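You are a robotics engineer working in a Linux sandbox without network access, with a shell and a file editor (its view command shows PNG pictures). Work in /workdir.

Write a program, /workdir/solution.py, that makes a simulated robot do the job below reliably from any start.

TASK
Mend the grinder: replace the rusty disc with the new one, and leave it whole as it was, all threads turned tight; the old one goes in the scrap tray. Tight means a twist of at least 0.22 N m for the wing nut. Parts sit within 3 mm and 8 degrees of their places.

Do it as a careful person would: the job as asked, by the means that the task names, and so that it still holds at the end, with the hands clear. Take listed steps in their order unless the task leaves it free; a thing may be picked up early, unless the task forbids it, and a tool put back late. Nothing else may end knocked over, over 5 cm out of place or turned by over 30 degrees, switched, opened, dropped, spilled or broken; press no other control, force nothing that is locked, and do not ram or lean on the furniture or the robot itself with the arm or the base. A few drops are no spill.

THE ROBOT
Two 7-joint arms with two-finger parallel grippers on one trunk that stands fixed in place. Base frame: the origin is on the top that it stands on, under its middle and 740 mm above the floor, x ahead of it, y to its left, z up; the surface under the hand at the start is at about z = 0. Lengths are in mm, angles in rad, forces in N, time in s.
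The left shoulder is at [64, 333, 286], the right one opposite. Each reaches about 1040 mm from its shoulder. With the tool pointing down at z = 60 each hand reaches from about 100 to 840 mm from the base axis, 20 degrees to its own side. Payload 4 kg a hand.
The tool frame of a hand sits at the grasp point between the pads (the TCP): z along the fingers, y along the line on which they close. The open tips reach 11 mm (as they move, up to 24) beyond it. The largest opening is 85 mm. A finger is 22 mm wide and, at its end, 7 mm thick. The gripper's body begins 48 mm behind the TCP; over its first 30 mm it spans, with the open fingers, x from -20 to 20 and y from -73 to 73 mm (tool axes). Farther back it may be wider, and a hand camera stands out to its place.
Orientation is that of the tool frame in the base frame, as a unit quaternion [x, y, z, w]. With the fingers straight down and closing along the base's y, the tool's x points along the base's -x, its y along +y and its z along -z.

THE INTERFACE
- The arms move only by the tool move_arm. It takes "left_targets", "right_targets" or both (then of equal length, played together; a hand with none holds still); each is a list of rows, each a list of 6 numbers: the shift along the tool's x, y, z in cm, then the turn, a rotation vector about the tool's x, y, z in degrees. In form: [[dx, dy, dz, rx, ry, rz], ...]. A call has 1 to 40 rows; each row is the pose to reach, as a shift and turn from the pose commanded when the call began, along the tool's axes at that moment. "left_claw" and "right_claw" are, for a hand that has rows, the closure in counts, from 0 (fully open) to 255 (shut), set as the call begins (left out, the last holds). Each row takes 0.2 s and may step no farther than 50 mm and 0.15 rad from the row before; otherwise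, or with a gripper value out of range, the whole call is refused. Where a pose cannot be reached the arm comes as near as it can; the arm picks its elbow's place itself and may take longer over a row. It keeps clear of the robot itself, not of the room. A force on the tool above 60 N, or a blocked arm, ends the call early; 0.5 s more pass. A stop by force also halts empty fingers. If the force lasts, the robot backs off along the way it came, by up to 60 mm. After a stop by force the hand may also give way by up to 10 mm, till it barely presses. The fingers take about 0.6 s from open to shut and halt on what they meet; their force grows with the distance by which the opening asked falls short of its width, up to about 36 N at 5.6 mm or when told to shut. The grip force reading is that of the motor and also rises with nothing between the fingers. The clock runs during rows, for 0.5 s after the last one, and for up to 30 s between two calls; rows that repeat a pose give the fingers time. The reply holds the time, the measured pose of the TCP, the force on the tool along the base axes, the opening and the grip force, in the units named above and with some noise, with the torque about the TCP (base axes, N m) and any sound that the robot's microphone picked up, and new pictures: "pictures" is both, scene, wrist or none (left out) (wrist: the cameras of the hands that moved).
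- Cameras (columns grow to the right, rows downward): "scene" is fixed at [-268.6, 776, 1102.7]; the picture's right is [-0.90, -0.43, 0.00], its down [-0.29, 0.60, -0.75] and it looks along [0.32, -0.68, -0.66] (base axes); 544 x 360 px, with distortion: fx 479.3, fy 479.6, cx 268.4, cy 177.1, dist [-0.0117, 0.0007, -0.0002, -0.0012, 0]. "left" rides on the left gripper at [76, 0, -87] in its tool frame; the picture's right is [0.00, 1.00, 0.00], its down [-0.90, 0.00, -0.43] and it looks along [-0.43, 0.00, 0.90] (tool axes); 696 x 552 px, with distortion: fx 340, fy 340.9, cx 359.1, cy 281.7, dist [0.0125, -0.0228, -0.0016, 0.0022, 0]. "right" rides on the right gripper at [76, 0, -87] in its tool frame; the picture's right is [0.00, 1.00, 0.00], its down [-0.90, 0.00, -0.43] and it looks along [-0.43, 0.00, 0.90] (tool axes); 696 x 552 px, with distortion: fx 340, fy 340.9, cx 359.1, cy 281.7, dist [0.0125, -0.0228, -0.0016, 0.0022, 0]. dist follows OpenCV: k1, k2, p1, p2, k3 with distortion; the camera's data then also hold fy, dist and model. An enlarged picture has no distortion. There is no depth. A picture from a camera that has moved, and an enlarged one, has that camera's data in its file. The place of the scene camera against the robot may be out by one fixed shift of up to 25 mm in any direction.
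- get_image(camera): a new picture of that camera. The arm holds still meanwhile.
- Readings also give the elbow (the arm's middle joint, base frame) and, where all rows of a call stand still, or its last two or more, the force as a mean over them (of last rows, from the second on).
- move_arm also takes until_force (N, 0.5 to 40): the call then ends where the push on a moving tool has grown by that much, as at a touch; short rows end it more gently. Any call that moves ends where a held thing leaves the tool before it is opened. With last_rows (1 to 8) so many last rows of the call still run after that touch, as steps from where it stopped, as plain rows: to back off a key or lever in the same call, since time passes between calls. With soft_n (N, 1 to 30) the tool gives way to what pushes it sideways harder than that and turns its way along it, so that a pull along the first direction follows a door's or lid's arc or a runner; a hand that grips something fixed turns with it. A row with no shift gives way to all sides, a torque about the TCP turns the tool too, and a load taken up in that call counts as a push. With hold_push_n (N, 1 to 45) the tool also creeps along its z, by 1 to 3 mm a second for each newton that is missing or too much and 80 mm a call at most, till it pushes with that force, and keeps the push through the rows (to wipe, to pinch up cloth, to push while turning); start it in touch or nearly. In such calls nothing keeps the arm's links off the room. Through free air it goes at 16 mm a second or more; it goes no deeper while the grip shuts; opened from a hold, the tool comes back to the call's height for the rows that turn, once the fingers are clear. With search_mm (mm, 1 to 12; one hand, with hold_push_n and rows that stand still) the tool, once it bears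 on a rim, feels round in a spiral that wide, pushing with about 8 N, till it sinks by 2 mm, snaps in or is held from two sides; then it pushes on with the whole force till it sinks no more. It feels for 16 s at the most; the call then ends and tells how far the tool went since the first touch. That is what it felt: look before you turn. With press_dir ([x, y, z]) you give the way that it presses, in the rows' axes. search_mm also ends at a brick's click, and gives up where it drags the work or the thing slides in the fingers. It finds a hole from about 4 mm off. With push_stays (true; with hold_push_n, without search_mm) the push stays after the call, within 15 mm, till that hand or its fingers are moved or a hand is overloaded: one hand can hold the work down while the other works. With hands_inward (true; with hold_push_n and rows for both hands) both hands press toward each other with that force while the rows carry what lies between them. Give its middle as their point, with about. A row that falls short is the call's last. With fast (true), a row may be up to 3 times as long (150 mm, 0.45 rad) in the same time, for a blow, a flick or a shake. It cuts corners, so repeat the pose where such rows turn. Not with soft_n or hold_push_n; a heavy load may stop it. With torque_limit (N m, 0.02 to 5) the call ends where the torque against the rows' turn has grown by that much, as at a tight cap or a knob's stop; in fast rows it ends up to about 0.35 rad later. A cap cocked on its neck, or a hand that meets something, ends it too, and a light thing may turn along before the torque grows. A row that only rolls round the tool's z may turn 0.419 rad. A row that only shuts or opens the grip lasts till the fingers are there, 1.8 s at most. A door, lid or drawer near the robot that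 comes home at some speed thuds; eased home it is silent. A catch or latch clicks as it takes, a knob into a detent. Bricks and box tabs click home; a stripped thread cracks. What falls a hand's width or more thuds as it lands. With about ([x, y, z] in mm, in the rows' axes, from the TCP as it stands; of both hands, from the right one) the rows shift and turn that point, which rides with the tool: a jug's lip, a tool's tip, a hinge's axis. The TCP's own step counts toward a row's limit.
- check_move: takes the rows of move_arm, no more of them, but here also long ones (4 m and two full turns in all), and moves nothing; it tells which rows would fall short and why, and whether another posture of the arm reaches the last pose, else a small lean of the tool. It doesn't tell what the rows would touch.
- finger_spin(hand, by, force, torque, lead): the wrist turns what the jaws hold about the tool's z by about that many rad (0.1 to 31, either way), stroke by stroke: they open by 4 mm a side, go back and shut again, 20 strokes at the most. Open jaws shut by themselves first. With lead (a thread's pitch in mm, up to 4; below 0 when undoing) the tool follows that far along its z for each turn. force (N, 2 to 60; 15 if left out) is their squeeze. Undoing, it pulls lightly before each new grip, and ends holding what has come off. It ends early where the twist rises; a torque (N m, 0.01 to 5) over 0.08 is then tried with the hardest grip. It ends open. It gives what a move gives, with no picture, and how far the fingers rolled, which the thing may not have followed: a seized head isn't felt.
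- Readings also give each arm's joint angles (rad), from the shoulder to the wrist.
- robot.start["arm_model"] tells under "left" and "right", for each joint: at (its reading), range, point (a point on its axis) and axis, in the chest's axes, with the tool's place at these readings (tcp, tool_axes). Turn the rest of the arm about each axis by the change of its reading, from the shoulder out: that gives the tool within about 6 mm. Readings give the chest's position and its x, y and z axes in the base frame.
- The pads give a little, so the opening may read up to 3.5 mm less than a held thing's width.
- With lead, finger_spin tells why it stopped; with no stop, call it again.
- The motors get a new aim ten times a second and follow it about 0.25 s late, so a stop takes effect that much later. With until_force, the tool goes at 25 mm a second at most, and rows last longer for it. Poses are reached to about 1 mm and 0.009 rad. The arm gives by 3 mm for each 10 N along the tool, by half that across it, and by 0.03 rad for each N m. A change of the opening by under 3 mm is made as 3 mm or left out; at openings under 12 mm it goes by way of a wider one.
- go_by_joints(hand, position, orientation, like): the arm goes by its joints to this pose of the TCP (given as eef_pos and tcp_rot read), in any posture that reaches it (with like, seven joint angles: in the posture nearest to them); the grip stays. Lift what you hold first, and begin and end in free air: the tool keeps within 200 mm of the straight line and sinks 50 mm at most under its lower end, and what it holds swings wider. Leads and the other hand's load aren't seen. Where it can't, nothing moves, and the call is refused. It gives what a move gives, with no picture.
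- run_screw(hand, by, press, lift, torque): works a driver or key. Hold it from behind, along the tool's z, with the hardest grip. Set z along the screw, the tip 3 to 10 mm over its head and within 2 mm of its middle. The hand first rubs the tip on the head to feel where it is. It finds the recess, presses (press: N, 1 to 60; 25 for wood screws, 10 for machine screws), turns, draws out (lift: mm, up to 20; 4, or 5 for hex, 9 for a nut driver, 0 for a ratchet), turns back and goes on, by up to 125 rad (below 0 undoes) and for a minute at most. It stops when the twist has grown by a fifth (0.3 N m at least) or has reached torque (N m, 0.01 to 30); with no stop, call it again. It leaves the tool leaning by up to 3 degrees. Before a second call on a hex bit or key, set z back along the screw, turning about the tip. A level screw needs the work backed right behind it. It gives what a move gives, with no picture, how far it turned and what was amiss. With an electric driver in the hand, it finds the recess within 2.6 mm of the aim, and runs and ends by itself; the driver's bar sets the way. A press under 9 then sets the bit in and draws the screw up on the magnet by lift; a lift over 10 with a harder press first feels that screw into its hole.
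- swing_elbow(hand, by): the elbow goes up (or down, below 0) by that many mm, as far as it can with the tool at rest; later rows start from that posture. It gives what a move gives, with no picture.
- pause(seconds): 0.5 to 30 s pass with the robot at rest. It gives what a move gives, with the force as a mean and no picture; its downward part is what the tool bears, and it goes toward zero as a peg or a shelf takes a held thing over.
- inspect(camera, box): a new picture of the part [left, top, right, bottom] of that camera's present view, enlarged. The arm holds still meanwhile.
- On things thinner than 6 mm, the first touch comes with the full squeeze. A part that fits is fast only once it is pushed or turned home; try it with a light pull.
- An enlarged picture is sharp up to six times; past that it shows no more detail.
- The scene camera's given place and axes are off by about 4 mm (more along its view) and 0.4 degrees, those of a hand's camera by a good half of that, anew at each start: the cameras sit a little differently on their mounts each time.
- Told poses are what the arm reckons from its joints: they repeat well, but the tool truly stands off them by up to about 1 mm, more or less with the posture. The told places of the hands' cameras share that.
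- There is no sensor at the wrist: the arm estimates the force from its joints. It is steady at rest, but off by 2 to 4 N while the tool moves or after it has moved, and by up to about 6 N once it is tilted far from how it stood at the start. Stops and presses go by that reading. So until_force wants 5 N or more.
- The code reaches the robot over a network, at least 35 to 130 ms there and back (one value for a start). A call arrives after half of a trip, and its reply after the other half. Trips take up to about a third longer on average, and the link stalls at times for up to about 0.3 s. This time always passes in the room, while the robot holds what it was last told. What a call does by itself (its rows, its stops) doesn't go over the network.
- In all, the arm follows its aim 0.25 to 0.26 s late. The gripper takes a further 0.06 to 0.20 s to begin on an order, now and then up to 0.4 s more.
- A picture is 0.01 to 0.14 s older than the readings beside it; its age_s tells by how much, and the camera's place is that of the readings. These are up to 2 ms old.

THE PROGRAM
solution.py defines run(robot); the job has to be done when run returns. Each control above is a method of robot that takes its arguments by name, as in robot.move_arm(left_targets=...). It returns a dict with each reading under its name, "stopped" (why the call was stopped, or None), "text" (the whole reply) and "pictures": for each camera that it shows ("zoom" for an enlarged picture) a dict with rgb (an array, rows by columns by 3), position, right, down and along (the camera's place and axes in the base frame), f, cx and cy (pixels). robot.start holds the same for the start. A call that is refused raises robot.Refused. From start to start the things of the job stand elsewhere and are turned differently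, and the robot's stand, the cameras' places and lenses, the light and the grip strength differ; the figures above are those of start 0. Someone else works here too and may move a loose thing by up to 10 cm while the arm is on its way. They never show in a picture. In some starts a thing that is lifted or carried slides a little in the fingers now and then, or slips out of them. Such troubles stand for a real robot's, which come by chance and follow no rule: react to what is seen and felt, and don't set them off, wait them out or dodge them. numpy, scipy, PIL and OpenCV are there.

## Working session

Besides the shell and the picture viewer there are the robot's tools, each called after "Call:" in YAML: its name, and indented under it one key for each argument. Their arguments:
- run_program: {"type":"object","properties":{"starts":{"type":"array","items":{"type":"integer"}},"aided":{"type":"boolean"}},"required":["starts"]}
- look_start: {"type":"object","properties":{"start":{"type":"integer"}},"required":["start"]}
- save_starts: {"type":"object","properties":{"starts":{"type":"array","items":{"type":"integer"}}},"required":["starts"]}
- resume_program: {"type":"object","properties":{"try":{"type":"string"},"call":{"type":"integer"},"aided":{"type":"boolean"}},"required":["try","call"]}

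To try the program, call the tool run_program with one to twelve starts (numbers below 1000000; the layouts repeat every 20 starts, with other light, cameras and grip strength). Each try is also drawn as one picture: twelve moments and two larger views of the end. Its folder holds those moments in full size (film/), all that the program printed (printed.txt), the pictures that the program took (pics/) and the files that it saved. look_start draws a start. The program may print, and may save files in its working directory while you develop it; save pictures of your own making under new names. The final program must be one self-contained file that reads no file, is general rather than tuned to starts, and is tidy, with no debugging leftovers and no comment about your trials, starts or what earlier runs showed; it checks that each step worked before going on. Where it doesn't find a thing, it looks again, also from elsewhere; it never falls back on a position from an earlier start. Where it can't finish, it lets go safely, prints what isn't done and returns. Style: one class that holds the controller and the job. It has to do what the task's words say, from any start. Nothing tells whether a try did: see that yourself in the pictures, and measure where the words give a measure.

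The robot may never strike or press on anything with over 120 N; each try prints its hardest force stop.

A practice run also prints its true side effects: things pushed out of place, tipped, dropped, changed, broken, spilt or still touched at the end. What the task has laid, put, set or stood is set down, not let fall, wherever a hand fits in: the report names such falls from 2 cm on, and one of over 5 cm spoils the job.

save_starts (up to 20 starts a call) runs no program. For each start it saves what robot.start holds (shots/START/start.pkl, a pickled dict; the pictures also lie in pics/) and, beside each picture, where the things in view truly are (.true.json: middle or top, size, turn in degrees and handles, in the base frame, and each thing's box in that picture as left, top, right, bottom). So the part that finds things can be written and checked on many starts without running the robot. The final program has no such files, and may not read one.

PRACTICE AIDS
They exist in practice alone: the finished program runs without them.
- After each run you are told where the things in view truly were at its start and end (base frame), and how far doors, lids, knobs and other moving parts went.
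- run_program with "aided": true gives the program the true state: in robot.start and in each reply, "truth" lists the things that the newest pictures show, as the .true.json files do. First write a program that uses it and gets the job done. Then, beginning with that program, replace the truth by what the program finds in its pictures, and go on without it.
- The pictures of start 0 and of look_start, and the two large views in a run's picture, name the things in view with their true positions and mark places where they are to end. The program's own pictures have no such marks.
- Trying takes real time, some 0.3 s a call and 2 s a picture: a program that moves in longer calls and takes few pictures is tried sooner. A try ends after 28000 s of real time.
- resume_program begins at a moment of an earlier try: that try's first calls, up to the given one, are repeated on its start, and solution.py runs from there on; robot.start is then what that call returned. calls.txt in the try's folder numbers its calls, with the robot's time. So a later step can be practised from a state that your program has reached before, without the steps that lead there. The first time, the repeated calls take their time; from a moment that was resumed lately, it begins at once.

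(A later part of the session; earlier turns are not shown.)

```bash
cd /workdir && cat src/d_vision.py src/e_find.py
```

```text
    # ------------------------------------------------------------ pictures

    def make_view(self, picture, hand=None):
        """An undistorted picture with its camera; a hand's camera gets its calibration."""
        rgb = np.ascontiguousarray(picture["rgb"])
        matrix = np.array([[picture["f"], 0, picture["cx"]],
                           [0, picture.get("fy", picture["f"]), picture["cy"]], [0, 0, 1]])
        if "dist" in picture:
            rgb = cv2.undistort(rgb, matrix, np.array(picture["dist"], float))
        camera = np.eye(4)
        axes = np.c_[picture["right"], picture["down"], picture["along"]]
        camera[:3, :3] = Rotation.from_matrix(axes).as_matrix()
        camera[:3, 3] = picture["position"]
        view = {"rgb": rgb.astype(np.float32), "matrix": matrix, "camera": camera, "blockers": []}
        if hand in self.mount:
            view["camera"] = camera @ self.correction[hand]
            view["tool"] = view["camera"] @ np.linalg.inv(self.mount[hand])
            planes = [ConvexHull(body).equations for body in gripper_bodies(self.opening(hand))]
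            view["blockers"] = [({"planes": planes}, view["tool"])]
        return view

    @staticmethod
    def project(view, points):
        """Pixels and depths of points of the base frame."""
        local = (np.asarray(points, float) - view["camera"][:3, 3]) @ view["camera"][:3, :3]
        depth = np.maximum(local[..., 2], 1e-3)
        return (local[..., :2] / depth[..., None] * np.diag(view["matrix"])[:2]
                + view["matrix"][:2, 2]), depth

    @staticmethod
    def hidden(eye, points, things):
        """Which points have one of the (shape, pose) things between them and the eye."""
        result = np.zeros(len(points), bool)
        for shape, pose in things:
            back = np.linalg.inv(pose)
            start = moved(back, points)
            ray = moved(back, eye) - start
            for planes in shape["planes"]:
                height = start @ planes[:, :3].T + planes[:, 3] + 0.1
                slope = ray @ planes[:, :3].T
                cut = -height / np.where(np.abs(slope) < 1e-9, 1e-9, slope)
                enter = np.where(slope < 0, cut, 0).max(axis=1)
                leave = np.where(slope >= 0, cut, 1).min(axis=1)
                result |= enter < leave
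        return result

    def outline(self, view, shape, pose, others=()):
        """Indices of the model's edge samples that this view shows."""
        eye = view["camera"][:3, 3]
        sight = moved(np.linalg.inv(pose), eye) - shape["points"]
        one = np.sum(sight * shape["one"], axis=1) >= 0
        other = np.sum(sight * shape["other"], axis=1) >= 0
        points = moved(pose, shape["points"])
        pixels, _ = self.project(view, points)
        inside = np.all((pixels > 3) & (pixels < np.array(view["rgb"].shape[1::-1]) - 4), axis=1)
        index = np.flatnonzero(inside & ((one != other) | (shape["sharp"] & one)))
        return index[~self.hidden(eye, points[index], [(shape, pose), *others, *view["blockers"]])]

    def edge_search(self, view, shape, pose, reach, others=()):
        """For each visible edge sample, the picture's edges that cross its normal within reach."""
        index = self.outline(view, shape, pose, others)
        if len(index) < 8:
            return None
        points = moved(pose, shape["points"][index])
        pixels, depth = self.project(view, points)
        along = self.project(view, points + 0.1 * shape["tangents"][index] @ pose[:3, :3].T)[0] - pixels
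        scale = view["matrix"][0, 0] / depth
        length = np.linalg.norm(along, axis=1) + 1e-9
        along /= length[:, None]
        normal = along[:, ::-1] * [1, -1]
        span = max(reach * np.median(scale), 3.0)
        stride = max(0.5, span / 24)
        steps = np.arange(-np.ceil(span / stride) - 3, np.ceil(span / stride) + 4) * stride
        profile = 0
        for side in np.array([-1.0, -0.5, 0.0, 0.5, 1.0]) * max(1.0, 0.3 * np.median(scale)):
            at = (pixels + side * along)[:, None] + steps[None, :, None] * normal[:, None]
            at = at.astype(np.float32)
            profile = profile + cv2.remap(view["rgb"], at[..., 0], at[..., 1], cv2.INTER_LINEAR,
                                          borderMode=cv2.BORDER_REPLICATE) / 5
        blur = max(1.0, 0.9 / stride)
        slope = ndimage.gaussian_filter1d(profile, blur, axis=1, order=1, mode="nearest") * blur * 2.5
        grey = slope.mean(axis=2, keepdims=True)
        contrast = np.sqrt(grey[..., 0] ** 2 + 4 * np.mean((slope - grey) ** 2, axis=2))
        contrast /= 20 + 0.5 * profile.mean(axis=(1, 2))[:, None]
        before, here, after = contrast[:, :-2], contrast[:, 1:-1], contrast[:, 2:]
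        peak = (here > before) & (here >= after) & (here > 0.04)
        offset = steps[1:-1] + stride * 0.5 * (before - after) / np.minimum(before - 2 * here + after, -1e-6) * peak
        return {"view": view, "points": shape["points"][index], "pixels": pixels, "normal": normal,
                "scale": scale, "offset": offset, "strength": peak * here / (here + 0.25),
                "weights": shape["weights"][index] * np.minimum(1, length / scale * 10)}

    def support(self, views, shape, pose, others=(), slack=0.35):
        """Share (0 to 1) of the model's visible edges that the pictures bear out."""
        found = total = 0.0
        for view in views:
            seen = self.edge_search(view, shape, pose, 3 * slack, others)
            if seen is not None:
                width = np.maximum(slack * seen["scale"], 0.8)[:, None]
                match = np.minimum(1, 2.5 * seen["strength"]) * np.exp(-0.5 * (seen["offset"] / width) ** 2)
                found += seen["weights"] @ match.max(axis=1)
                total += seen["weights"].sum()
        return found / total if total else 0.0

    def fit(self, views, shape, pose, spread, reach=4.0, others=(), pivot=None):
        """Move a model onto the pictures' edges.

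        spread says how far it may be off: mm along and degrees about the base axes.
        """
        spread = np.array(spread, float) * np.r_[1, 1, 1, np.radians([1, 1, 1])]
        pivot = pose[:3, 3] if pivot is None else pivot
        start, change = pose, np.zeros(6)

        def changed(by):
            motion = np.eye(4)
            motion[:3, :3] = Rotation.from_rotvec(by[3:] * spread[3:]).as_matrix()
            motion[:3, 3] = pivot + by[:3] * spread[:3] - motion[:3, :3] @ pivot
            return motion @ start

        def across(seen, at):
            pixels = self.project(seen["view"], moved(at, seen["points"]))[0]
            return np.sum((pixels - seen["pixels"]) * seen["normal"], axis=1)

        while reach > 0.3:
            searches = [self.edge_search(view, shape, pose, reach, others) for view in views]
            searches = [seen for seen in searches if seen is not None]
            nudged = [changed(change + 0.01 * axis) for axis in np.eye(6)]
            slopes = [np.stack([across(seen, at) for at in nudged], axis=1) / 0.01 for seen in searches]
            step = np.zeros(6)
            for width in reach * np.array([0.5, 0.5, 0.4, 0.4, 0.3, 0.3]):
                normal_matrix, pull = np.eye(6), -(change + step)
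                for seen, slope in zip(searches, slopes):
                    sigma = np.maximum(width * seen["scale"], 0.6)
                    miss = seen["offset"] - (slope @ step)[:, None]
                    belief = seen["strength"] ** 2 * np.exp(-0.5 * (miss / sigma[:, None]) ** 2)
                    belief /= belief.sum(axis=1, keepdims=True) + 0.04
                    weights = 0.3 * seen["weights"] / sigma ** 2
                    normal_matrix += slope.T @ (slope * (weights * belief.sum(axis=1))[:, None])
                    pull += slope.T @ (weights * np.sum(belief * miss, axis=1))
                step += np.linalg.solve(normal_matrix, pull)
            change += step
            pose = changed(change)
            reach *= 0.65
        return pose

    def calibrate(self, hand):
        """Find how a hand's camera really sits from the picture of its open finger pads."""
        if self.opening(hand) < OPEN - 1:
            self.follow([self.aim[hand]], OPEN, hand)
        view = self.make_view(self.robot.get_image(camera=hand)["pictures"][hand])
        told = np.linalg.inv(self.hand_pose(hand) @ FLIP) @ view["camera"]
        view["camera"] = told
        pads = self.fit([view], pad_shape(), np.eye(4), (2, 2, 2, 0.25, 0.25, 0.25), 6, pivot=told[:3, 3])
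        if self.support([view], pad_shape(), pads) < 0.6:
            pads = np.eye(4)
        self.mount[hand] = np.linalg.inv(pads) @ told
        self.correction[hand] = np.linalg.inv(told) @ self.mount[hand]

    def carried(self):
        """The thing in the hand as a list of (shape, pose)."""
        return [(self.held["shape"], self.held_pose())] if self.held else []

    def picture(self, picture, camera):
        """A view in which the working hand's load hides what lies behind it."""
        view = self.make_view(picture, camera)
        if camera == self.hand:
            view["blockers"] += self.carried()
        return view

    def look(self, camera=None):
        """A whole picture, sorted by colour; what it shows of the bench goes into the map."""
        camera = camera or self.hand
        view = self.picture(self.robot.get_image(camera=camera)["pictures"][camera], camera)
        self.sort_colours(view, camera)
        if camera in HANDS:
            self.carve(view)
        return view

    def close_up(self, points):
        """An enlarged picture of these points from the working hand."""
        whole = self.robot.start["pictures"][self.hand]
        lens = {"camera": self.hand_pose() @ FLIP @ self.mount[self.hand],
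                "matrix": np.array([[whole["f"], 0, whole["cx"]], [0, whole["f"], whole["cy"]]])}
        pixels, size = self.project(lens, points)[0], np.array(whole["rgb"].shape[1::-1])
        low, high = np.clip(pixels.min(axis=0) - 12, 0, size), np.clip(pixels.max(axis=0) + 12, 0, size)
        extent = size * np.clip(np.max((high - low) / size), 1 / 6, 1)
        low = np.clip((low + high - extent) / 2, 0, size - extent)
        reply = self.robot.inspect(camera=self.hand, box=[int(edge) for edge in (*low, *low + extent)])
        return self.picture(reply["pictures"]["zoom"], self.hand)

    def sort_colours(self, view, camera):
        """Tell wood, metal, rust and red apart by their tint against the bench's own."""
        logs = np.log(cv2.GaussianBlur(view["rgb"], (0, 0), 0.8) + 4)
        tints = np.stack([logs[..., 0] - logs[..., 1], logs[..., 1] - logs[..., 2], logs.mean(axis=2)])
        like_wood = (np.abs(tints[0] - 0.3) < 0.2) & (np.abs(tints[1] - 0.5) < 0.2) & (tints[2] > 3.7)
        if like_wood.sum() > self.wood.get(camera, (0,))[0]:
            self.wood[camera] = like_wood.sum(), np.median(tints[:, like_wood], axis=1)
        wood_tint = self.wood[camera][1] if camera in self.wood else np.array([0.28, 0.42, 4.6])
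        red, yellow, light = tints - wood_tint[:, None, None]
        colours = {"wood": (np.abs(red) < 0.09) & (yellow > -0.11) & (yellow < 0.25) & (light > -1.1),
                   "metal": (red < -0.15) & (yellow < -0.24) & (light > -1.2),
                   "rust": (red > 0.15) & (red < 0.55) & (yellow < 0.02) & (yellow > -0.4),
                   "red": red > 0.6}
        colours["plain"] = ~colours["metal"] & ~colours["rust"]
        colours["not red"] = ~colours["red"]
        for name, mask in (("bench", colours["wood"]), ("low", ~colours["metal"] & (light > -1.1))):
            colours[name] = ndimage.binary_erosion(ndimage.binary_opening(mask, iterations=6), iterations=2)
        view["colours"], view["clear"] = colours, self.clear_of(view, view["blockers"])

    def clear_of(self, view, things):
        """The pixels that show none of these (shape, pose) things."""
        height, width = view["rgb"].shape[:2]
        rows, columns = np.mgrid[3:height:6, 3:width:6]
        rays = np.c_[columns.ravel(), rows.ravel(), np.ones(rows.size)] @ np.linalg.inv(view["matrix"]).T
        covered = self.hidden(view["camera"][:3, 3], moved(view["camera"], 2000 * rays), things)
        covered = ndimage.binary_dilation(covered.reshape(rows.shape)).astype(np.uint8)
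        return cv2.resize(covered, (width, height), interpolation=cv2.INTER_NEAREST) == 0

    def shows(self, view, colour, points):
        """Which points the picture shows in this colour, and which it shows at all."""
        image = view["colours"][colour]
        pixels = np.round(self.project(view, points)[0]).astype(int)
        inside = np.all((pixels >= 0) & (pixels < image.shape[::-1]), axis=-1)
        pixels[~inside] = 0
        inside &= view["clear"][pixels[..., 1], pixels[..., 0]]
        return image[pixels[..., 1], pixels[..., 0]] & inside, inside

    # ------------------------------------------------------------ the map of the bench

    def carve(self, view):
        """Space is free wherever a picture shows bench behind it or, higher up, floor or tray."""
        for layer, z in enumerate(LAYERS):
            bare, inside = self.shows(view, "bench" if z < 90 else "low",
                                      np.dstack([self.ground, np.full(CELLS, z)]))
            self.seen[..., layer] |= inside
            self.free[..., layer] |= bare
        self.draw_map()

    def draw_map(self):
        """How high the unknown things stand, where nothing hangs over the bench, how far its edges are."""
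        known = [(post, 120) for post in self.posts]
        known += [(thing["pose"][:2, 3], thing["radius"] + 20) for thing in (self.grinder, self.tray, *self.parts)
                  if thing["pose"] is not None and not thing["lost"]]
        self.clutter = np.where(self.free.any(axis=2), LAYERS[self.free.argmax(axis=2)] - LAYERS[0], 1000.0)
        for point, radius in known:
            self.clutter[np.linalg.norm(self.ground - point, axis=2) < radius] = 0
        tall = ndimage.binary_opening((self.clutter > 100) & self.seen[..., 0], iterations=2)
        roofed = ndimage.binary_opening(np.any(self.seen & ~self.free, axis=2))
        self.covered = ~self.free[..., 0] | roofed & ndimage.binary_dilation(tall, iterations=12)
        bench = np.zeros(CELLS, np.uint8)
        bare = np.argwhere(ndimage.binary_opening(self.free[..., 0], iterations=2))
        if len(bare):
            cv2.fillConvexPoly(bench, cv2.convexHull(bare[:, ::-1].astype(np.int32)), 1)
        self.margins = CELL * ndimage.distance_transform_edt(bench)

    # ------------------------------------------------------------ finding things

    def spot(self, view, part, near=None, besides=()):
        """Where a whole picture shows this thing lying on a floor: (quality, pose)."""
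        def match(colour, points):
            right, shown = self.shows(view, colour, places[:, None] + points)
            return right.sum(axis=1) / np.maximum(shown.sum(axis=1), 0.7 * len(points))

        others = self.obstacles(part)
        view = {**view, "clear": view["clear"] & self.clear_of(view, self.metalwork(part))}
        step = np.clip(part["radius"] / 8, 3, 7)
        low, high = CORNER, CORNER + CELL * np.array(CELLS)
        if near is not None:
            low, high = near[:2, 3] - 150, near[:2, 3] + 150
        places = np.stack(np.meshgrid(np.arange(low[0], high[0], step), np.arange(low[1], high[1], step),
                                      [0.0]), axis=-1).reshape(-1, 3)
        places = places[self.on_map(self.margins, places) > 0]
        for point, distance in [(post, 55) for post in self.posts] + [(pose[:2, 3], 20) for pose in besides]:
            places = places[np.linalg.norm(places[:, :2] - point, axis=1) > distance]
        if part["seat"] is not None:
            places[:, 2] = self.floor_level(places)
        (colour, inner), (around, outer) = part["marks"]
        core = inner[np.argsort(np.linalg.norm(inner[:, :2], axis=1))[:8]]
        places = places[np.max([match(colour, moved(pose_at(yaw=yaw), core)) for yaw in (0, 60, 120)], axis=0) > 0.24]
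        turns = [(pose_at(yaw=yaw), rest) for rest in part["rests"]
                 for yaw in range(0, 360 if tilt_of(rest) else 180, 10 if part["period"] == 180 else 360)]
        scores = np.array([match(colour, moved(turn @ rest, inner)) * match(around, moved(turn, outer))
                           for turn, rest in turns])
        best = 0.0, None
        for _ in range(8):
            if not scores.size or scores.max() < max(0.35, best[0]):
                break
            row, index = np.unravel_index(scores.argmax(), scores.shape)
            guess = turns[row][0] @ turns[row][1]
            pose = self.fit([view], part["shape"], shifted(guess, *places[index]),
                            (8, 8, 0.3, 0.1, 0.1, 8), 1.5 * step, others)
            quality = scores.max() * self.support([view], part["shape"], pose, others, 0.8)
            if quality > best[0]:
                best = quality, pose
            alike = [min(angle_between(guess, turn @ rest @ pose_at(yaw=yaw)) for yaw in (0, 180)) < 35
                     for turn, rest in turns]
            scores[np.ix_(alike, np.linalg.norm(places - places[index], axis=1) < part["radius"] / 2)] = 0
        return best

    def best_turn(self, view, part, pose, others=()):
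        """The pose turned about its axis so that it matches the picture best."""
        turns = [pose @ pose_at(yaw=yaw) for yaw in np.arange(0, part["period"], 6)]
        return max(turns, key=lambda turn: self.support([view], part["shape"], turn, others, 0.7))

    def note_pose(self, part, pose):
        """Keep a thing's pose; of those that look the same, the one nearest to the last."""
        alike = [pose @ pose_at(yaw=yaw) for yaw in range(0, 360, part["period"])]
        part["pose"] = min(alike, key=lambda other: angle_between(other, part["pose"]))

    def sight(self, part):
        """Look for a loose thing near where it was and measure it closely."""
        quality, pose = self.spot(self.look(), part, part["pose"])
        if quality < 0.15:
            return False
        shape, others = part["shape"], self.obstacles(part)
        view = self.close_up(moved(pose, shape["points"]))
        middle = moved(pose, part["marks"][0][1]).mean(axis=0)
        place = pose_at(*middle[:2], lowest(shape, pose), yaw_of(pose))
        guesses = [pose] + [place @ pose_at(yaw=yaw) @ rest for rest in part["rests"] for yaw in (0, 180)]
        pose = max((self.fit([view], shape, guess, ON_A_PLANE, 4, others) for guess in guesses),
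                   key=lambda fitted: self.support([view], shape, fitted, others))
        if part["period"] == 90:
            pose = self.fit([view], shape, self.best_turn(view, part, pose, others), ON_A_PLANE, 2, others)
        if self.support([view], shape, pose, others, 0.5) < 0.45:
            return False
        self.note_pose(part, pose)
        return True

    def assembly(self):
        """The grinder's frame with the disc and bridge that are on it now, in its own frame."""
        return union((self.frame, np.eye(4)), *[(part["shape"], part["seat"]) for part in self.parts
                                                if part["mounted"] and part["kind"] != "nut"])

    def place_grinder(self, pose):
        """Keep the grinder's pose, and with it those of the parts on it."""
        self.grinder["pose"] = pose_at(*pose[:2, 3], 0, yaw_of(pose))
        for part in self.parts:
            if part["mounted"] and part["kind"] == "nut" and part["pose"] is not None:
                part["pose"] = pose_at(*self.seat_of(part)[:2, 3], part["pose"][2, 3], yaw_of(part["pose"]))
            elif part["mounted"]:
                part["pose"] = self.seat_of(part)

    def sight_grinder(self, focus, radius):
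        """Measure the grinder anew, as the working hand sees it round this pose."""
        shape = self.assembly()
        others = [(nut["shape"], nut["pose"]) for nut in self.nuts if nut["mounted"]]
        view = self.close_up(moved(focus, turned([(radius, -10), (radius, 25)], sides=12)))
        pose = self.fit([view], shape, self.grinder["pose"], (1.5, 1.5, 0.3, 0.05, 0.05, 0.4), 4, others,
                        pivot=focus[:3, 3])
        if self.support([view], shape, pose, others, 0.5) < 0.4:
            raise RuntimeError("the grinder does not look as it should")
        self.place_grinder(pose)
        return view

    def sight_nut(self, nut):
        """Measure how high a nut sits on its stud and how it is turned. False if it is not there."""
        view = self.sight_grinder(self.seat_of(nut), 45)
        others = [(self.assembly(), self.grinder["pose"])]
        pose = self.fit([view], nut["shape"], self.best_turn(view, nut, nut["pose"], others),
                        (0.3, 0.3, 3, 0.2, 0.2, 6), 3, others)
        if self.support([view], nut["shape"], pose, others, 0.5) < 0.45:
            return False
        nut["pose"] = pose_at(*self.seat_of(nut)[:2, 3], max(NUT_Z, pose[2, 3]), yaw_of(pose))
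        return True

    def check_grasp(self, spread=(3, 0.5, 3, 1, 8, 8), reach=6):
        """Measure how the held part lies in the fingers, where it may have slid or swung. False if unsure."""
        part = self.held
        view = self.close_up(moved(self.held_pose(), part["shape"]["points"]))
        view["camera"], view["blockers"] = FLIP @ self.mount[self.hand], [(view["blockers"][0][0], FLIP)]
        pivot = pose_at(z=-tip_reach(self.opening()) + 8)
        best = 0.0, None
        changes = [np.eye(4), pose_at(z=-6), pose_at(yaw=20), pose_at(yaw=-20)]
        for change in changes + [pose_at(z=-2, pitch=s * angle) for angle in range(20, 101, 20) for s in (1, -1)]:
            guess = pivot @ change @ np.linalg.inv(pivot) @ part["grasp"]
            grasp = self.fit([view], part["shape"], guess, spread, reach, pivot=pivot[:3, 3])
            support = self.support([view], part["shape"], grasp, slack=0.5)
            if support > best[0] + 0.06:
                best = support, grasp
            if best[0] > 0.8:
                break
        if best[0] > 0.4:
            part["grasp"] = best[1]
        return best[0] > 0.4

    def survey(self):
        """Find the grinder, the new disc and the tray, and map the room round them."""
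        for hand in HANDS:
            self.calibrate(hand)
        views = [self.look(hand) for hand in HANDS]
        for hand in HANDS:
            side = np.sign(self.twist(hand))
            for twist in (50 * side, -70 * side):
                poses = self.rolled(self.aim[hand], twist - self.twist(hand))
                if self.reachable(hand, poses):
                    self.follow(poses, hand=hand)
                    views.append(self.look(hand))
        for thing in (self.grinder, self.new, self.tray):
            quality, pose = self.best_spot(views, thing)
            if quality > 0.33:
                thing["pose"] = pose
            else:
                self.search(thing)
                views.append(self.look())
            if thing is self.grinder:
                pose = self.fit(views, thing["shape"], thing["pose"], (4, 4, 0.3, 0.05, 0.05, 3), 8)
                self.place_grinder(max(pose, pose @ pose_at(yaw=180), key=lambda way: self.support(
                    views, self.stand, way, [(thing["shape"], way)], 1.0)))
        self.draw_map()
        self.hand = None
        self.hand = self.hands_for([thing["pose"][:2, 3] for thing in (self.grinder, self.new, self.tray)])[0]

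    def best_spot(self, views, thing, besides=()):
        return max([(0.0, None)] + [self.spot(view, thing, besides=besides) for view in views],
                   key=lambda found: found[0])

    def stand_at(self, point, poses):
        """Take a hand to the cheapest that it reaches of the (cost, pose) that poses(hand) gives."""
        for hand in self.hands_for([point]):
            option = self.choose(hand, [(cost, [pose]) for cost, pose in poses(hand)], limit=8)
            if option:
                self.hand = hand
                self.travel(option[1][0], None if self.held else OPEN)
                return True
        return False

    def eye_on(self, thing, pose):
        """Bring a hand's camera to where it sees a thing at this pose, past whatever stands near."""
        points = moved(pose, thing["shape"]["points"][::25])

        def poses(hand):
            for back in (0, 60, 120):
                for yaw in range(0, 360, 30):
                    place = moved(pose_at(*pose[:3, 3], yaw), [-back, 0, 0])
                    level = max(place[2] + 90 + thing["radius"], self.safe_levels(hand, place[None])[0])
                    stand = pose_at(*place[:2], level, yaw)
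                    eye = (stand @ FLIP @ self.mount[hand])[:3, 3]
                    blind = self.hidden(eye, points, self.obstacles(thing) + [(self.trunk, np.eye(4))]).mean()
                    yield 400 * blind + 0.2 * back + 0.3 * level, stand

        return self.stand_at(pose[:2, 3], poses)

    def outlooks(self, centre):
        """Sets of pictures of the bench from more and more places, the first from near this point."""
        points = self.ground[self.margins > 150]
        points = points[(points[:, 0] > 150) & (np.linalg.norm(points, axis=1) < 750)]
        for post in self.posts:
            points = points[np.linalg.norm(points - post, axis=1) > 240]
        for count in range(6):
            if not len(points):
                break
            point = points[np.linalg.norm(points - centre, axis=1).argmin()]
            points = points[np.linalg.norm(points - point, axis=1) > 200]
            yield [self.look() for twist in (-120, 0, 120) if self.stand_at(
                point, lambda hand: [(0.0, self.twisted(hand, (*point, 380), twist))])]
            if count == 0 and self.grinder["pose"] is not None:
                for place in moved(self.grinder["pose"], ring(130, 215, sides=8)):
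                    pose = pose_at(*place, bearing(place, self.grinder["pose"][:3, 3]))
                    if self.stand_at(place[:2], lambda hand: [(abs(yaw), pose @ pose_at(yaw=yaw)) for yaw in (0, -30, 30)]):
                        yield [self.look()]

    def search(self, thing):
        """Look all over the bench for a thing, and go close to whatever looks like it."""
        last, thing["lost"], ruled_out = thing["pose"], True, []
        hints = [last if last is not None else self.spot(self.look("scene"), thing)[1], self.grinder["pose"]]
        for views in self.outlooks(next((hint[:2, 3] for hint in hints if hint is not None), (300, 0))):
            for _ in range(3):
                quality, pose = self.best_spot(views, thing, ruled_out)
                if quality < 0.2:
                    break
                thing["pose"] = pose
                if self.eye_on(thing, pose) and self.sight(thing):
                    thing["lost"] = False
                    return self.draw_map()
                thing["pose"] = last
                ruled_out.append(pose)
        raise LookupError(f"could not find the {thing['name']}")
```

```bash
cd /workdir && cat src/f_job.py
```

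```text
    # ------------------------------------------------------------ taking and setting down

    def sunk(self, pose, opening):
        """How far the hand would have to rise from this pose to keep off the floors."""
        corners = np.vstack(hand_shape(opening)["bodies"])
        points = moved(pose, corners)
        return max(0.0, np.max(self.floor_level(points) + 0.4 + 0.07 * np.maximum(0, corners[:, 2]) - points[:, 2]))

    def landing(self, part, grasp, width):
        """(cost, pose at the origin) for the best way to leave a part that is held so on the bench."""
        options = [(1000.0, None)]
        for rest in part["rests"]:
            for roll in range(-30, 31, 5):
                pose = grounded(part["shape"], pose_at(roll=roll) @ rest)
                hand = pose @ np.linalg.inv(grasp)
                drop = self.sunk(shifted(hand, x=-2000), round(width))
                if tilt_of(hand) < 62 and drop < 8:
                    cost = tilt_of(hand) ** 2 / 40 + 1.5 * abs(roll) + 8 * drop + 300 * (tilt_of(rest) > 0)
                    options.append((cost, shifted(pose, z=drop)))
        return min(options, key=lambda option: option[0])

    def ways_to_hold(self, part):
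        """(cost, hand poses, hold, opening) for the ways in which the hand fits round a part."""
        ways, itself = [], [(part["shape"], part["pose"])]
        for hold in part["holds"]:
            width, point = hold["width"], moved(part["pose"], hold["point"])
            for opening in (opening_for(width), round(width + 12)):
                pose = part["pose"] @ hold["pose"]
                pose = shifted(pose, z=max(self.sunk(pose, round(width)), self.sunk(pose, opening)))
                along, _, height = moved(np.linalg.inv(pose), point)
                if tilt_of(pose) > 62 or abs(along) > 9 or height + tip_reach(width) < 2.5:
                    continue
                poses = [backed(pose, by) for by in (0, 25, 50, HOVER)]
                poses += [shifted(poses[-1], z=by) for by in (40, 80)]
                room = self.room(hand_shape(opening), poses, part)
                if room > 2.5 and gap_between(hand_shape(opening), pose, itself, 2) > 1:
                    cost = tilt_of(pose) ** 2 / 40 + 8 * max(0, 12 - room)
                    if not hold["straight"]:
                        cost += 200 + self.landing(part, np.linalg.inv(pose) @ part["pose"], width)[0]
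                    ways.append((cost, [poses[3], pose], hold, opening))
                    break
            if sum(way[0] < 30 for way in ways) >= 12:
                break
        return ways

    def approach(self, part, goal):
        """Bring the hand that lies best for the part and its goal near it. Returns the way to hold it."""
        ways, found = self.ways_to_hold(part), []
        for hand in self.hands_for([part["pose"][:2, 3], goal[:2, 3]]):
            way = self.choose(hand, ways)
            if way:
                point = (goal @ part["holds"][0]["pose"])[:3, 3]
                ends = [self.twisted(hand, point, twist) for twist in (-120, -60, 0, 60, 120)]
                stranded = not self.choose(hand, [(0.0, [backed(end, HOVER), end]) for end in ends])
                found.append((way[0] + 250 * stranded, hand, way))
                if found[-1][0] < min(way[0] for way in ways) + 150:
                    break
        if not found:
            raise RuntimeError(f"neither hand gets at the {part['name']}")
        _, self.hand, (_, poses, hold, opening) = min(found, key=lambda option: option[0])
        self.make_room(self.hand, poses)
        self.travel(poses[0], opening)
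        return poses[-1], hold

    def miss(self, part):
        """Give up on a step because a thing is not where it should be."""
        part["lost"], part["mounted"] = True, False
        raise RuntimeError(f"the {part['name']} is not where it should be")

    def pick(self, part, goal):
        """Close a hand on a part and lift it clear. Returns the hold."""
        self.approach(part, goal)
        if part["mounted"]:
            self.sight_grinder(part["pose"], part["radius"] + 10)
        elif not self.sight(part):
            self.miss(part)
        target, hold = self.approach(part, goal)
        self.settle(backed(target, 30))
        shape, others = part["shape"], self.obstacles(part)
        view = self.close_up(moved(part["pose"], shape["points"]))
        pose = self.fit([view], shape, part["pose"], (1.5, 1.5, 0.2, 0.1, 0.1, 2), 3, others)
        if self.support([view], shape, pose, others, 0.5) < 0.4:
            self.miss(part)
        part["pose"], target = pose, pose @ np.linalg.inv(part["pose"]) @ target
        self.settle(backed(target, 30))
        if self.feel(target, 10) > 3.5:
            raise RuntimeError(f"the fingers met something near the {part['name']}")
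        self.settle(target)
        self.close_on(part, hold["width"])
        self.held, part["mounted"] = part, False
        part["grasp"] = np.linalg.inv(self.hand_pose()) @ pose
        part["grasp"][1, 3] = 0.0
        self.check_grasp((1.5, 1.0, 0.3, 0.2, 0.2, 3), 3)
        if self.feel(shifted(backed(self.aim[self.hand], 25), z=5), 22) > 5:
            raise RuntimeError(f"the {part['name']} is caught")
        if tilt_of(target) > 10:
            self.back_off(HOVER - 25)
        return hold

    def take(self, part, goal):
        """Get a part into a straight hold, by way of the bench if it lies badly."""
        for _ in range(4):
            if self.pick(part, goal)["straight"]:
                return
            self.lay_aside()
        raise RuntimeError(f"the {part['name']} does not stand up")

    def close_on(self, part, width):
        self.grip(SHUT)
        if not -4.5 < self.opening() - width < 3:
            raise RuntimeError(f"the fingers did not close on the {part['name']}")

    def holding_at(self, pose):
        """The hand pose that puts the held part at this pose."""
        return pose @ np.linalg.inv(self.held["grasp"])

    def line_up(self, pose):
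        """The same, with the grasp measured anew; the part must not have swung far in the fingers."""
        self.check_grasp()
        if tilt_of(np.linalg.inv(self.aim[self.hand]) @ self.holding_at(pose)) > 20:
            raise RuntimeError(f"the {self.held['name']} has turned in the fingers")
        return self.holding_at(pose)

    def sink(self, level, force):
        """Lower the held part till something bears it. True if its foot then is at this level."""
        self.lower(self.held_pose()[2, 3] - level + 4, force)
        if self.held_pose()[2, 3] > level + 2:
            self.check_grasp()
        return self.held_pose()[2, 3] <= level + 2

    def release(self, pose):
        """Open where the held part rests, at about this pose, and draw the hand back."""
        self.held["pose"], self.held = pose, None
        self.grip(opening_for(self.opening()))
        self.back_off(HOVER)

    def set_down(self, pose):
        """Lower the held part onto a floor, let go once that bears it and see that it stays."""
        part = self.held
        self.feel(self.line_up(shifted(pose, z=12)), 14)
        if not (self.sink(pose[2, 3], 6) or self.sink(pose[2, 3], 9)):
            self.shunned.append(pose[:2, 3])
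            raise RuntimeError(f"something is in the way of the {part['name']}")
        self.release(pose)
        if not self.sight(part):
            self.miss(part)

    def free_points(self, part):
        """Well spaced points of the bare bench for a part to wait at, with their costs."""
        points = self.ground[::2, ::2][self.margins[::2, ::2] > 100]
        points = points[(points[:, 0] > 100) & (self.highest(self.covered, points, 30) == 0)
                        & (np.linalg.norm(points - self.base[self.hand], axis=1) < 700)]
        for point, distance in ([(self.posts[0], 200), (self.grinder["pose"][:2, 3], 165)]
                                + [(base, 250) for base in self.base.values()] + [(bad, 50) for bad in self.shunned]):
            points = points[np.linalg.norm(points - point, axis=1) > distance]
        goal = (self.tray if part is self.rusty else self.grinder)["pose"][:2, 3]
        costs = (0.7 * np.linalg.norm(points - goal, axis=1) + 0.3 * np.linalg.norm(points - self.aim[self.hand][:2, 3], axis=1)
                 + 3 * np.maximum(0, np.linalg.norm(points - self.base[self.hand], axis=1) - 580)
                 + np.maximum(0, self.highest(self.clutter, points, 120) - 70))
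        for thing in (self.tray, *self.parts):
            if thing is not part and not thing["mounted"] and not thing["lost"]:
                gap = np.linalg.norm(points - thing["pose"][:2, 3], axis=1) - thing["radius"] - part["radius"]
                costs += 2 * np.maximum(0, 70 - gap)
        while len(points):
            point = points[costs.argmin()]
            yield costs.min(), point
            far = np.linalg.norm(points - point, axis=1) > 45
            points, costs = points[far], costs[far]

    def free_places(self, part):
        """(cost, hand poses, part pose) for the ways to leave the held part on the bench."""
        rest = self.landing(part, part["grasp"], self.opening())[1]
        if rest is None:
            raise RuntimeError(f"the {part['name']} does not lie well in the fingers")
        grip, shape = self.holding_at(rest), hand_shape(opening_for(self.opening()))
        leaning = max(tilt_of(rest), tilt_of(grip)) > 12
        options, places = [], 0
        for cost, point in self.free_points(part):
            before = len(options)
            for twist in (-120, -90, -60, 60, 90, 120) if leaning else range(-135, 136, 45):
                pose = pose_at(*point, 0, yaw_of(self.twisted(self.hand, (*point, 0), twist)) - yaw_of(grip)) @ rest
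                end = self.holding_at(pose)
                if self.highest(self.covered, moved(pose, part["shape"]["points"][::40]), 15).any():
                    continue
                poses = [end] + [end @ pose_at(pitch=lean) for lean in (-50, 50) if tilt_of(rest) > 60]
                room = min(self.room(part["shape"], [pose]), self.room(shape, [end, backed(end, HOVER)]))
                if room > 12:
                    cost_here = cost + 6 * (30 - self.room(shape, poses)) + 2 * leaning * abs(abs(twist) - 90)
                    options.append((cost_here, [backed(levelled(end), HOVER), backed(end, HOVER), end], pose))
            places += len(options) > before
            if places > 5 + 6 * leaning:
                break
        return options

    def lay_aside(self):
        """Leave the held part on a free spot of the bench, upright if the hold allows it."""
        part = self.held
        for _ in range(6):
            self.check_grasp()
            option = self.choose(self.hand, self.free_places(part), limit=30)
            if option is None:
                break
            _, (lookout, hover, _), pose = option
            self.travel(lookout)
            spot = (moved(pose, part["shape"]["points"][::40])[:, None] + ring(12, 0, sides=6)) * [1, 1, 0]
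            bare, shown = self.shows(self.look(), "wood", spot)
            if np.sum(shown & ~bare) <= 0.05 * shown.sum():
                self.travel(hover)
                return self.set_down(pose)
            self.shunned.append(pose[:2, 3])
        raise RuntimeError(f"there is no free spot for the {part['name']}")

    # ------------------------------------------------------------ fitting

    def bring_over_seat(self, options, top):
        """Carry the held part to just over what it has to slide onto, all measured anew.

        options are (cost, the part's pose on the grinder, further hand poses to be in reach).
        """
        part = self.held
        choices = []
        for cost, seat, further in options:
            end = self.holding_at(self.grinder["pose"] @ seat)
            peek = moved(pose_at(yaw=yaw_of(end)), part["peek"])
            choices.append((cost, [shifted(end, *peek), shifted(end, z=part["peek"][2]), end, *further], seat))
        choice = self.choose(self.hand, choices)
        if choice is None:
            raise RuntimeError(f"this hand cannot fit the {part['name']}")
        _, (peek, *_), seat = choice
        self.travel(peek)
        self.sight_grinder(self.seat_of(part), max(45, part["radius"] + 35))
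        pose = self.grinder["pose"] @ seat
        self.go(self.line_up(shifted(pose, z=part["peek"][2])))
        over = shifted(pose, z=top + 8 - seat[2, 3])
        self.settle(self.holding_at(over))
        if not self.check_grasp() or tilt_of(part["grasp"]) > 10:
            raise RuntimeError(f"the {part['name']} does not lie well in the fingers")
        self.settle(self.holding_at(over))
        return pose

    def slide_on(self, level, force):
        """Lower the held part to this level, feeling for the opening if it stands on a rim."""
        if not (self.sink(level, force) or self.sink(level, force + 4)):
            self.play([self.aim[self.hand]] * 5, hold_push_n=10, search_mm=4)
            if not self.sink(level, force):
                raise RuntimeError(f"the {self.held['name']} does not go down onto its seat")

    def mount_part(self, part):
        """Put the new disc on the shaft or the bridge on the studs."""
        if not part["mounted"]:
            self.take(part, self.seat_of(part))
            options = [(150.0 * (part is self.bridge and turn > 0), part["seat"] @ pose_at(yaw=turn), [])
                       for turn in range(0, 360, part["period"])]
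            pose = self.bring_over_seat(options, STUD_TOP if part is self.bridge else SHAFT_TOP)
            self.slide_on(pose[2, 3], 12)
            part["mounted"] = True
            self.release(pose)
        else:
            self.eye_on(part, part["pose"])
        if not self.seated(part):
            self.miss(part)

    def seated(self, part):
        """Whether the working hand sees the disc or the bridge sit in its place."""
        view = self.sight_grinder(self.seat_of(part), part["radius"] + 35)
        seat = self.seat_of(part)
        pose = self.fit([view], part["shape"], seat, (0.7, 0.7, 3, 2, 2, 3), 4)
        return (self.support([view], part["shape"], pose, slack=0.5) > 0.45 and tilt_of(pose) < 3
                and np.linalg.norm(pose[:3, 3] - seat[:3, 3]) < 2.5)

    # ------------------------------------------------------------ the wing nuts

    def stroke_ranges(self, hand, nut):
        """(cost, poses, first yaw) for the half turns in which a hand could work this nut."""
        point = self.seat_of(nut)[:3, 3] + [0, 0, NUT_GRIP]
        options = []
        for spare, middles in ((30, (0, -25, 25, -50, 50)), (0, (0, -40, 40, -75, 75))):
            for middle in middles:
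                start = self.twisted(hand, point, middle - 90 - spare)
                poses = [backed(start, HOVER), start, *self.rolled(start, 180 + 2 * spare)]
                options.append((abs(middle) + 100 * (not spare), poses, yaw_of(start) + spare))
        return options

    def come_to_nut(self, nut):
        """Set the open fingers round a nut on its stud. Returns the yaw where the strokes' range begins."""
        for hand in self.hands_for([self.seat_of(nut)[:2, 3]]):
            option = self.choose(hand, self.stroke_ranges(hand, nut))
            if option:
                break
        else:
            raise RuntimeError(f"neither hand can turn the {nut['name']}")
        self.hand, first = hand, option[2]

        def grip(height):
            return pose_at(*nut["pose"][:2, 3], nut["pose"][2, 3] + NUT_GRIP + height,
                           first + (yaw_of(nut["pose"]) - first) % 180)

        for height in (HOVER, 35):
            self.travel(grip(height), AJAR)
            if not self.sight_nut(nut):
                self.miss(nut)
        self.travel(grip(35))
        if self.feel(grip(0), 10) > 3.5:
            raise RuntimeError(f"the fingers met something over the {nut['name']}")
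        return first

    def regrip(self, nut, angle):
        """Open, roll the hand by this angle round the nut and shut it again."""
        aim = self.aim[self.hand]
        start = pose_at(*nut["pose"][:2, 3], nut["pose"][2, 3] + NUT_GRIP, yaw_of(aim))
        self.follow([aim] * 4 + glide(aim, start) + self.rolled(start, angle), AJAR)
        self.close_on(nut, NUT_WIDTH)

    def comes_off(self):
        """Try with a light pull whether the thread has let go of the gripped nut."""
        before = self.hand_pose()[2, 3]
        self.rise(3.5, step=2)
        if self.hand_pose()[2, 3] > before + 1.5:
            return True
        self.rise(-3.5)
        return False

    def unscrew(self, nut):
        """Turn a nut off its stud; it ends in the hand."""
        first = self.come_to_nut(nut)
        self.regrip(nut, 0)
        for stroke in range(23):
            if nut["pose"][2, 3] > STUD_TOP - 5 and self.comes_off():
                self.held, nut["mounted"] = nut, False
                nut["grasp"] = pose_at(z=-NUT_GRIP - 0.5)
                return self.rise(25, step=6)
            if stroke:
                self.regrip(nut, -180)
            angle = 90 - wrapped(yaw_of(self.aim[self.hand]) - first - 90)
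            self.follow(self.rolled(self.aim[self.hand], angle))
            nut["pose"] = shifted(nut["pose"] @ pose_at(yaw=angle), z=PITCH * angle / 360)
        raise RuntimeError(f"the {nut['name']} does not come off")

    def start_nut(self, nut):
        """Set a nut on its stud and turn it till the thread holds it. Returns the strokes' first yaw."""
        self.take(nut, self.seat_of(nut))
        options = []
        for cost, _, first in self.stroke_ranges(self.hand, nut):
            seat = nut["seat"] @ pose_at(yaw=first + 180 + yaw_of(nut["grasp"]) - yaw_of(self.grinder["pose"]))
            options.append((cost, seat, self.rolled(self.holding_at(self.grinder["pose"] @ seat), -200)))
        pose = self.bring_over_seat(options, STUD_TOP)
        first = yaw_of(self.aim[self.hand]) - 180
        self.slide_on(STUD_TOP - 3.7, 6)
        start = self.aim[self.hand]
        stop = self.play([shifted(swung(start, pose[:2, 3], -180 * share), z=-1.2 * share)
                          for share in np.arange(1, 24) / 23], torque_limit=0.6)
        if self.comes_off():
            raise RuntimeError(f"the {nut['name']} did not take the thread")
        nut["pose"] = pose_at(*pose[:2, 3], STUD_TOP - 3.5, yaw_of(self.held_pose()))
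        nut["mounted"], self.held = True, None
        if stop:
            raise RuntimeError(f"the {nut['name']} turns too hard")
        return first

    def fasten(self, nut):
        """Run a nut down its stud and turn it tight."""
        first = self.come_to_nut(nut) if nut["mounted"] else self.start_nut(nut)
        for _ in range(24):
            left = wrapped(yaw_of(self.aim[self.hand]) - first - 90) + 90
            self.regrip(nut, 180 if left < 30 else 0)
            left += 180 * (left < 30)
            stop = self.play(self.rolled(self.aim[self.hand], -left), torque_limit=0.5)
            angle = left - wrapped(yaw_of(self.aim[self.hand]) - first - 90) - 90
            nut["pose"] = pose_at(*nut["pose"][:2, 3], max(NUT_Z, nut["pose"][2, 3] - PITCH * angle / 360),
                                  yaw_of(self.aim[self.hand]))
            if stop and self.tighten(left - angle + 25):
                break
        else:
            raise RuntimeError(f"the {nut['name']} does not get tight")
        self.rise(50)
        if not self.sight_nut(nut):
            self.miss(nut)
        if nut["pose"][2, 3] > NUT_Z + 2.5:
            self.unscrew(nut)
            raise RuntimeError(f"the {nut['name']} was stuck before its seat")

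    def tighten(self, room):
        """Turn on in small steps. True if the twist, felt as the fingers let go, was enough."""
        def torque():
            return self.state[f"{self.hand}_torque"][2]

        for _ in range(int(room // 7)):
            self.play(self.rolled(self.aim[self.hand], -7) * 2)
            if torque() > 0.8:
                break
        loaded = torque()
        self.grip(AJAR)
        return loaded - torque() > 0.5

    # ------------------------------------------------------------ the job

    def remove_nut(self, nut):
        if nut["mounted"]:
            self.unscrew(nut)
            self.lay_aside()

    def remove_bridge(self, bridge):
        if bridge["mounted"]:
            self.pick(bridge, bridge["pose"])
            self.lay_aside()

    def in_tray(self, part):
        return np.all(np.abs(moved(np.linalg.inv(self.tray["pose"]), part["pose"][:3, 3])) < (82, 72, 30))

    def scrap(self, disc):
        """Set the old disc down in the middle of the tray."""
        self.take(disc, self.tray["pose"])
        for _ in range(4):
            before = self.tray["pose"]
            options = []
            for twist in range(-150, 151, 30):
                yaw = yaw_of(self.twisted(self.hand, before[:3, 3], twist) @ disc["grasp"])
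                end = self.holding_at(pose_at(*before[:2, 3], TRAY_FLOOR, yaw))
                options.append((0.0, [end @ pose_at(x=45, z=HOVER), backed(end, HOVER), end], yaw))
            option = self.choose(self.hand, options)
            if option is None:
                raise RuntimeError("this hand does not reach the tray")
            self.travel(option[1][0])
            if not self.sight(self.tray):
                self.search(self.tray)
            elif apart(before, self.tray["pose"]) < 25:
                pose = pose_at(*self.tray["pose"][:2, 3], TRAY_FLOOR, option[2])
                self.go(backed(self.holding_at(pose), HOVER))
                self.set_down(pose)
                if self.in_tray(disc):
                    return
                break
        raise RuntimeError("the rusty disc is not in the tray")

    def retrieve(self, part):
        """Find a part that is not where it should be, and take it away from where it is in the way."""
        self.search(part)
        if not part["mounted"] and (part["pose"][2, 3] > 30 or self.in_tray(part)) and part is not self.rusty:
            self.pick(part, self.seat_of(part))
            self.lay_aside()

    def withdraw(self):
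        """Draw the working hand back from its work, opening it unless it carries a part."""
        if self.hand:
            if not self.held:
                self.play([self.aim[self.hand]], min(OPEN, self.opening() + 14))
            if self.aim[self.hand][2, 3] < 240:
                self.feel(backed(self.aim[self.hand], 60), 22)

    def recover(self):
        """After a mishap: get the hand free and find what is missing."""
        self.withdraw()
        if self.held:
            self.lay_aside()
        for part in self.parts:
            if part["lost"]:
                self.retrieve(part)

    def attempt(self, step, *arguments):
        """Do a step, and again after a mishap. True if it is done in the end."""
        for again in range(10):
            try:
                if again:
                    self.recover()
                step(*arguments)
                return True
            except (RuntimeError, self.robot.Refused) as trouble:
                print(f"Trouble: {trouble}.")
            except LookupError as trouble:
                print(f"Trouble: {trouble}.")
                break
        return False

    def let_go(self):
        """Give up safely: lower what is held till something bears it, open and draw back."""
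        with contextlib.suppress(RuntimeError, self.robot.Refused):
            if self.held:
                self.lay_aside()
        with contextlib.suppress(RuntimeError, self.robot.Refused):
            if self.held:
                self.lower(self.held_pose()[2, 3] + 20, 9)
                self.lose()
            self.withdraw()

    def run(self):
        steps = [("find the things", self.survey),
                 *[(f"take off the {nut['name']}", self.remove_nut, nut) for nut in self.nuts],
                 ("take off the bridge", self.remove_bridge, self.bridge),
                 ("put the rusty disc in the tray", self.scrap, self.rusty),
                 ("put the new disc on the shaft", self.mount_part, self.new),
                 ("put the bridge back", self.mount_part, self.bridge),
                 *[(f"turn the {nut['name']} tight", self.fasten, nut) for nut in self.nuts]]
        while steps and self.attempt(*steps[0][1:]):
            steps.pop(0)
        self.let_go()
        print("Not done: " + "; ".join(step[0] for step in steps) + "." if steps else "The grinder is mended.")


def run(robot):
    GrinderMender(robot).run()
```

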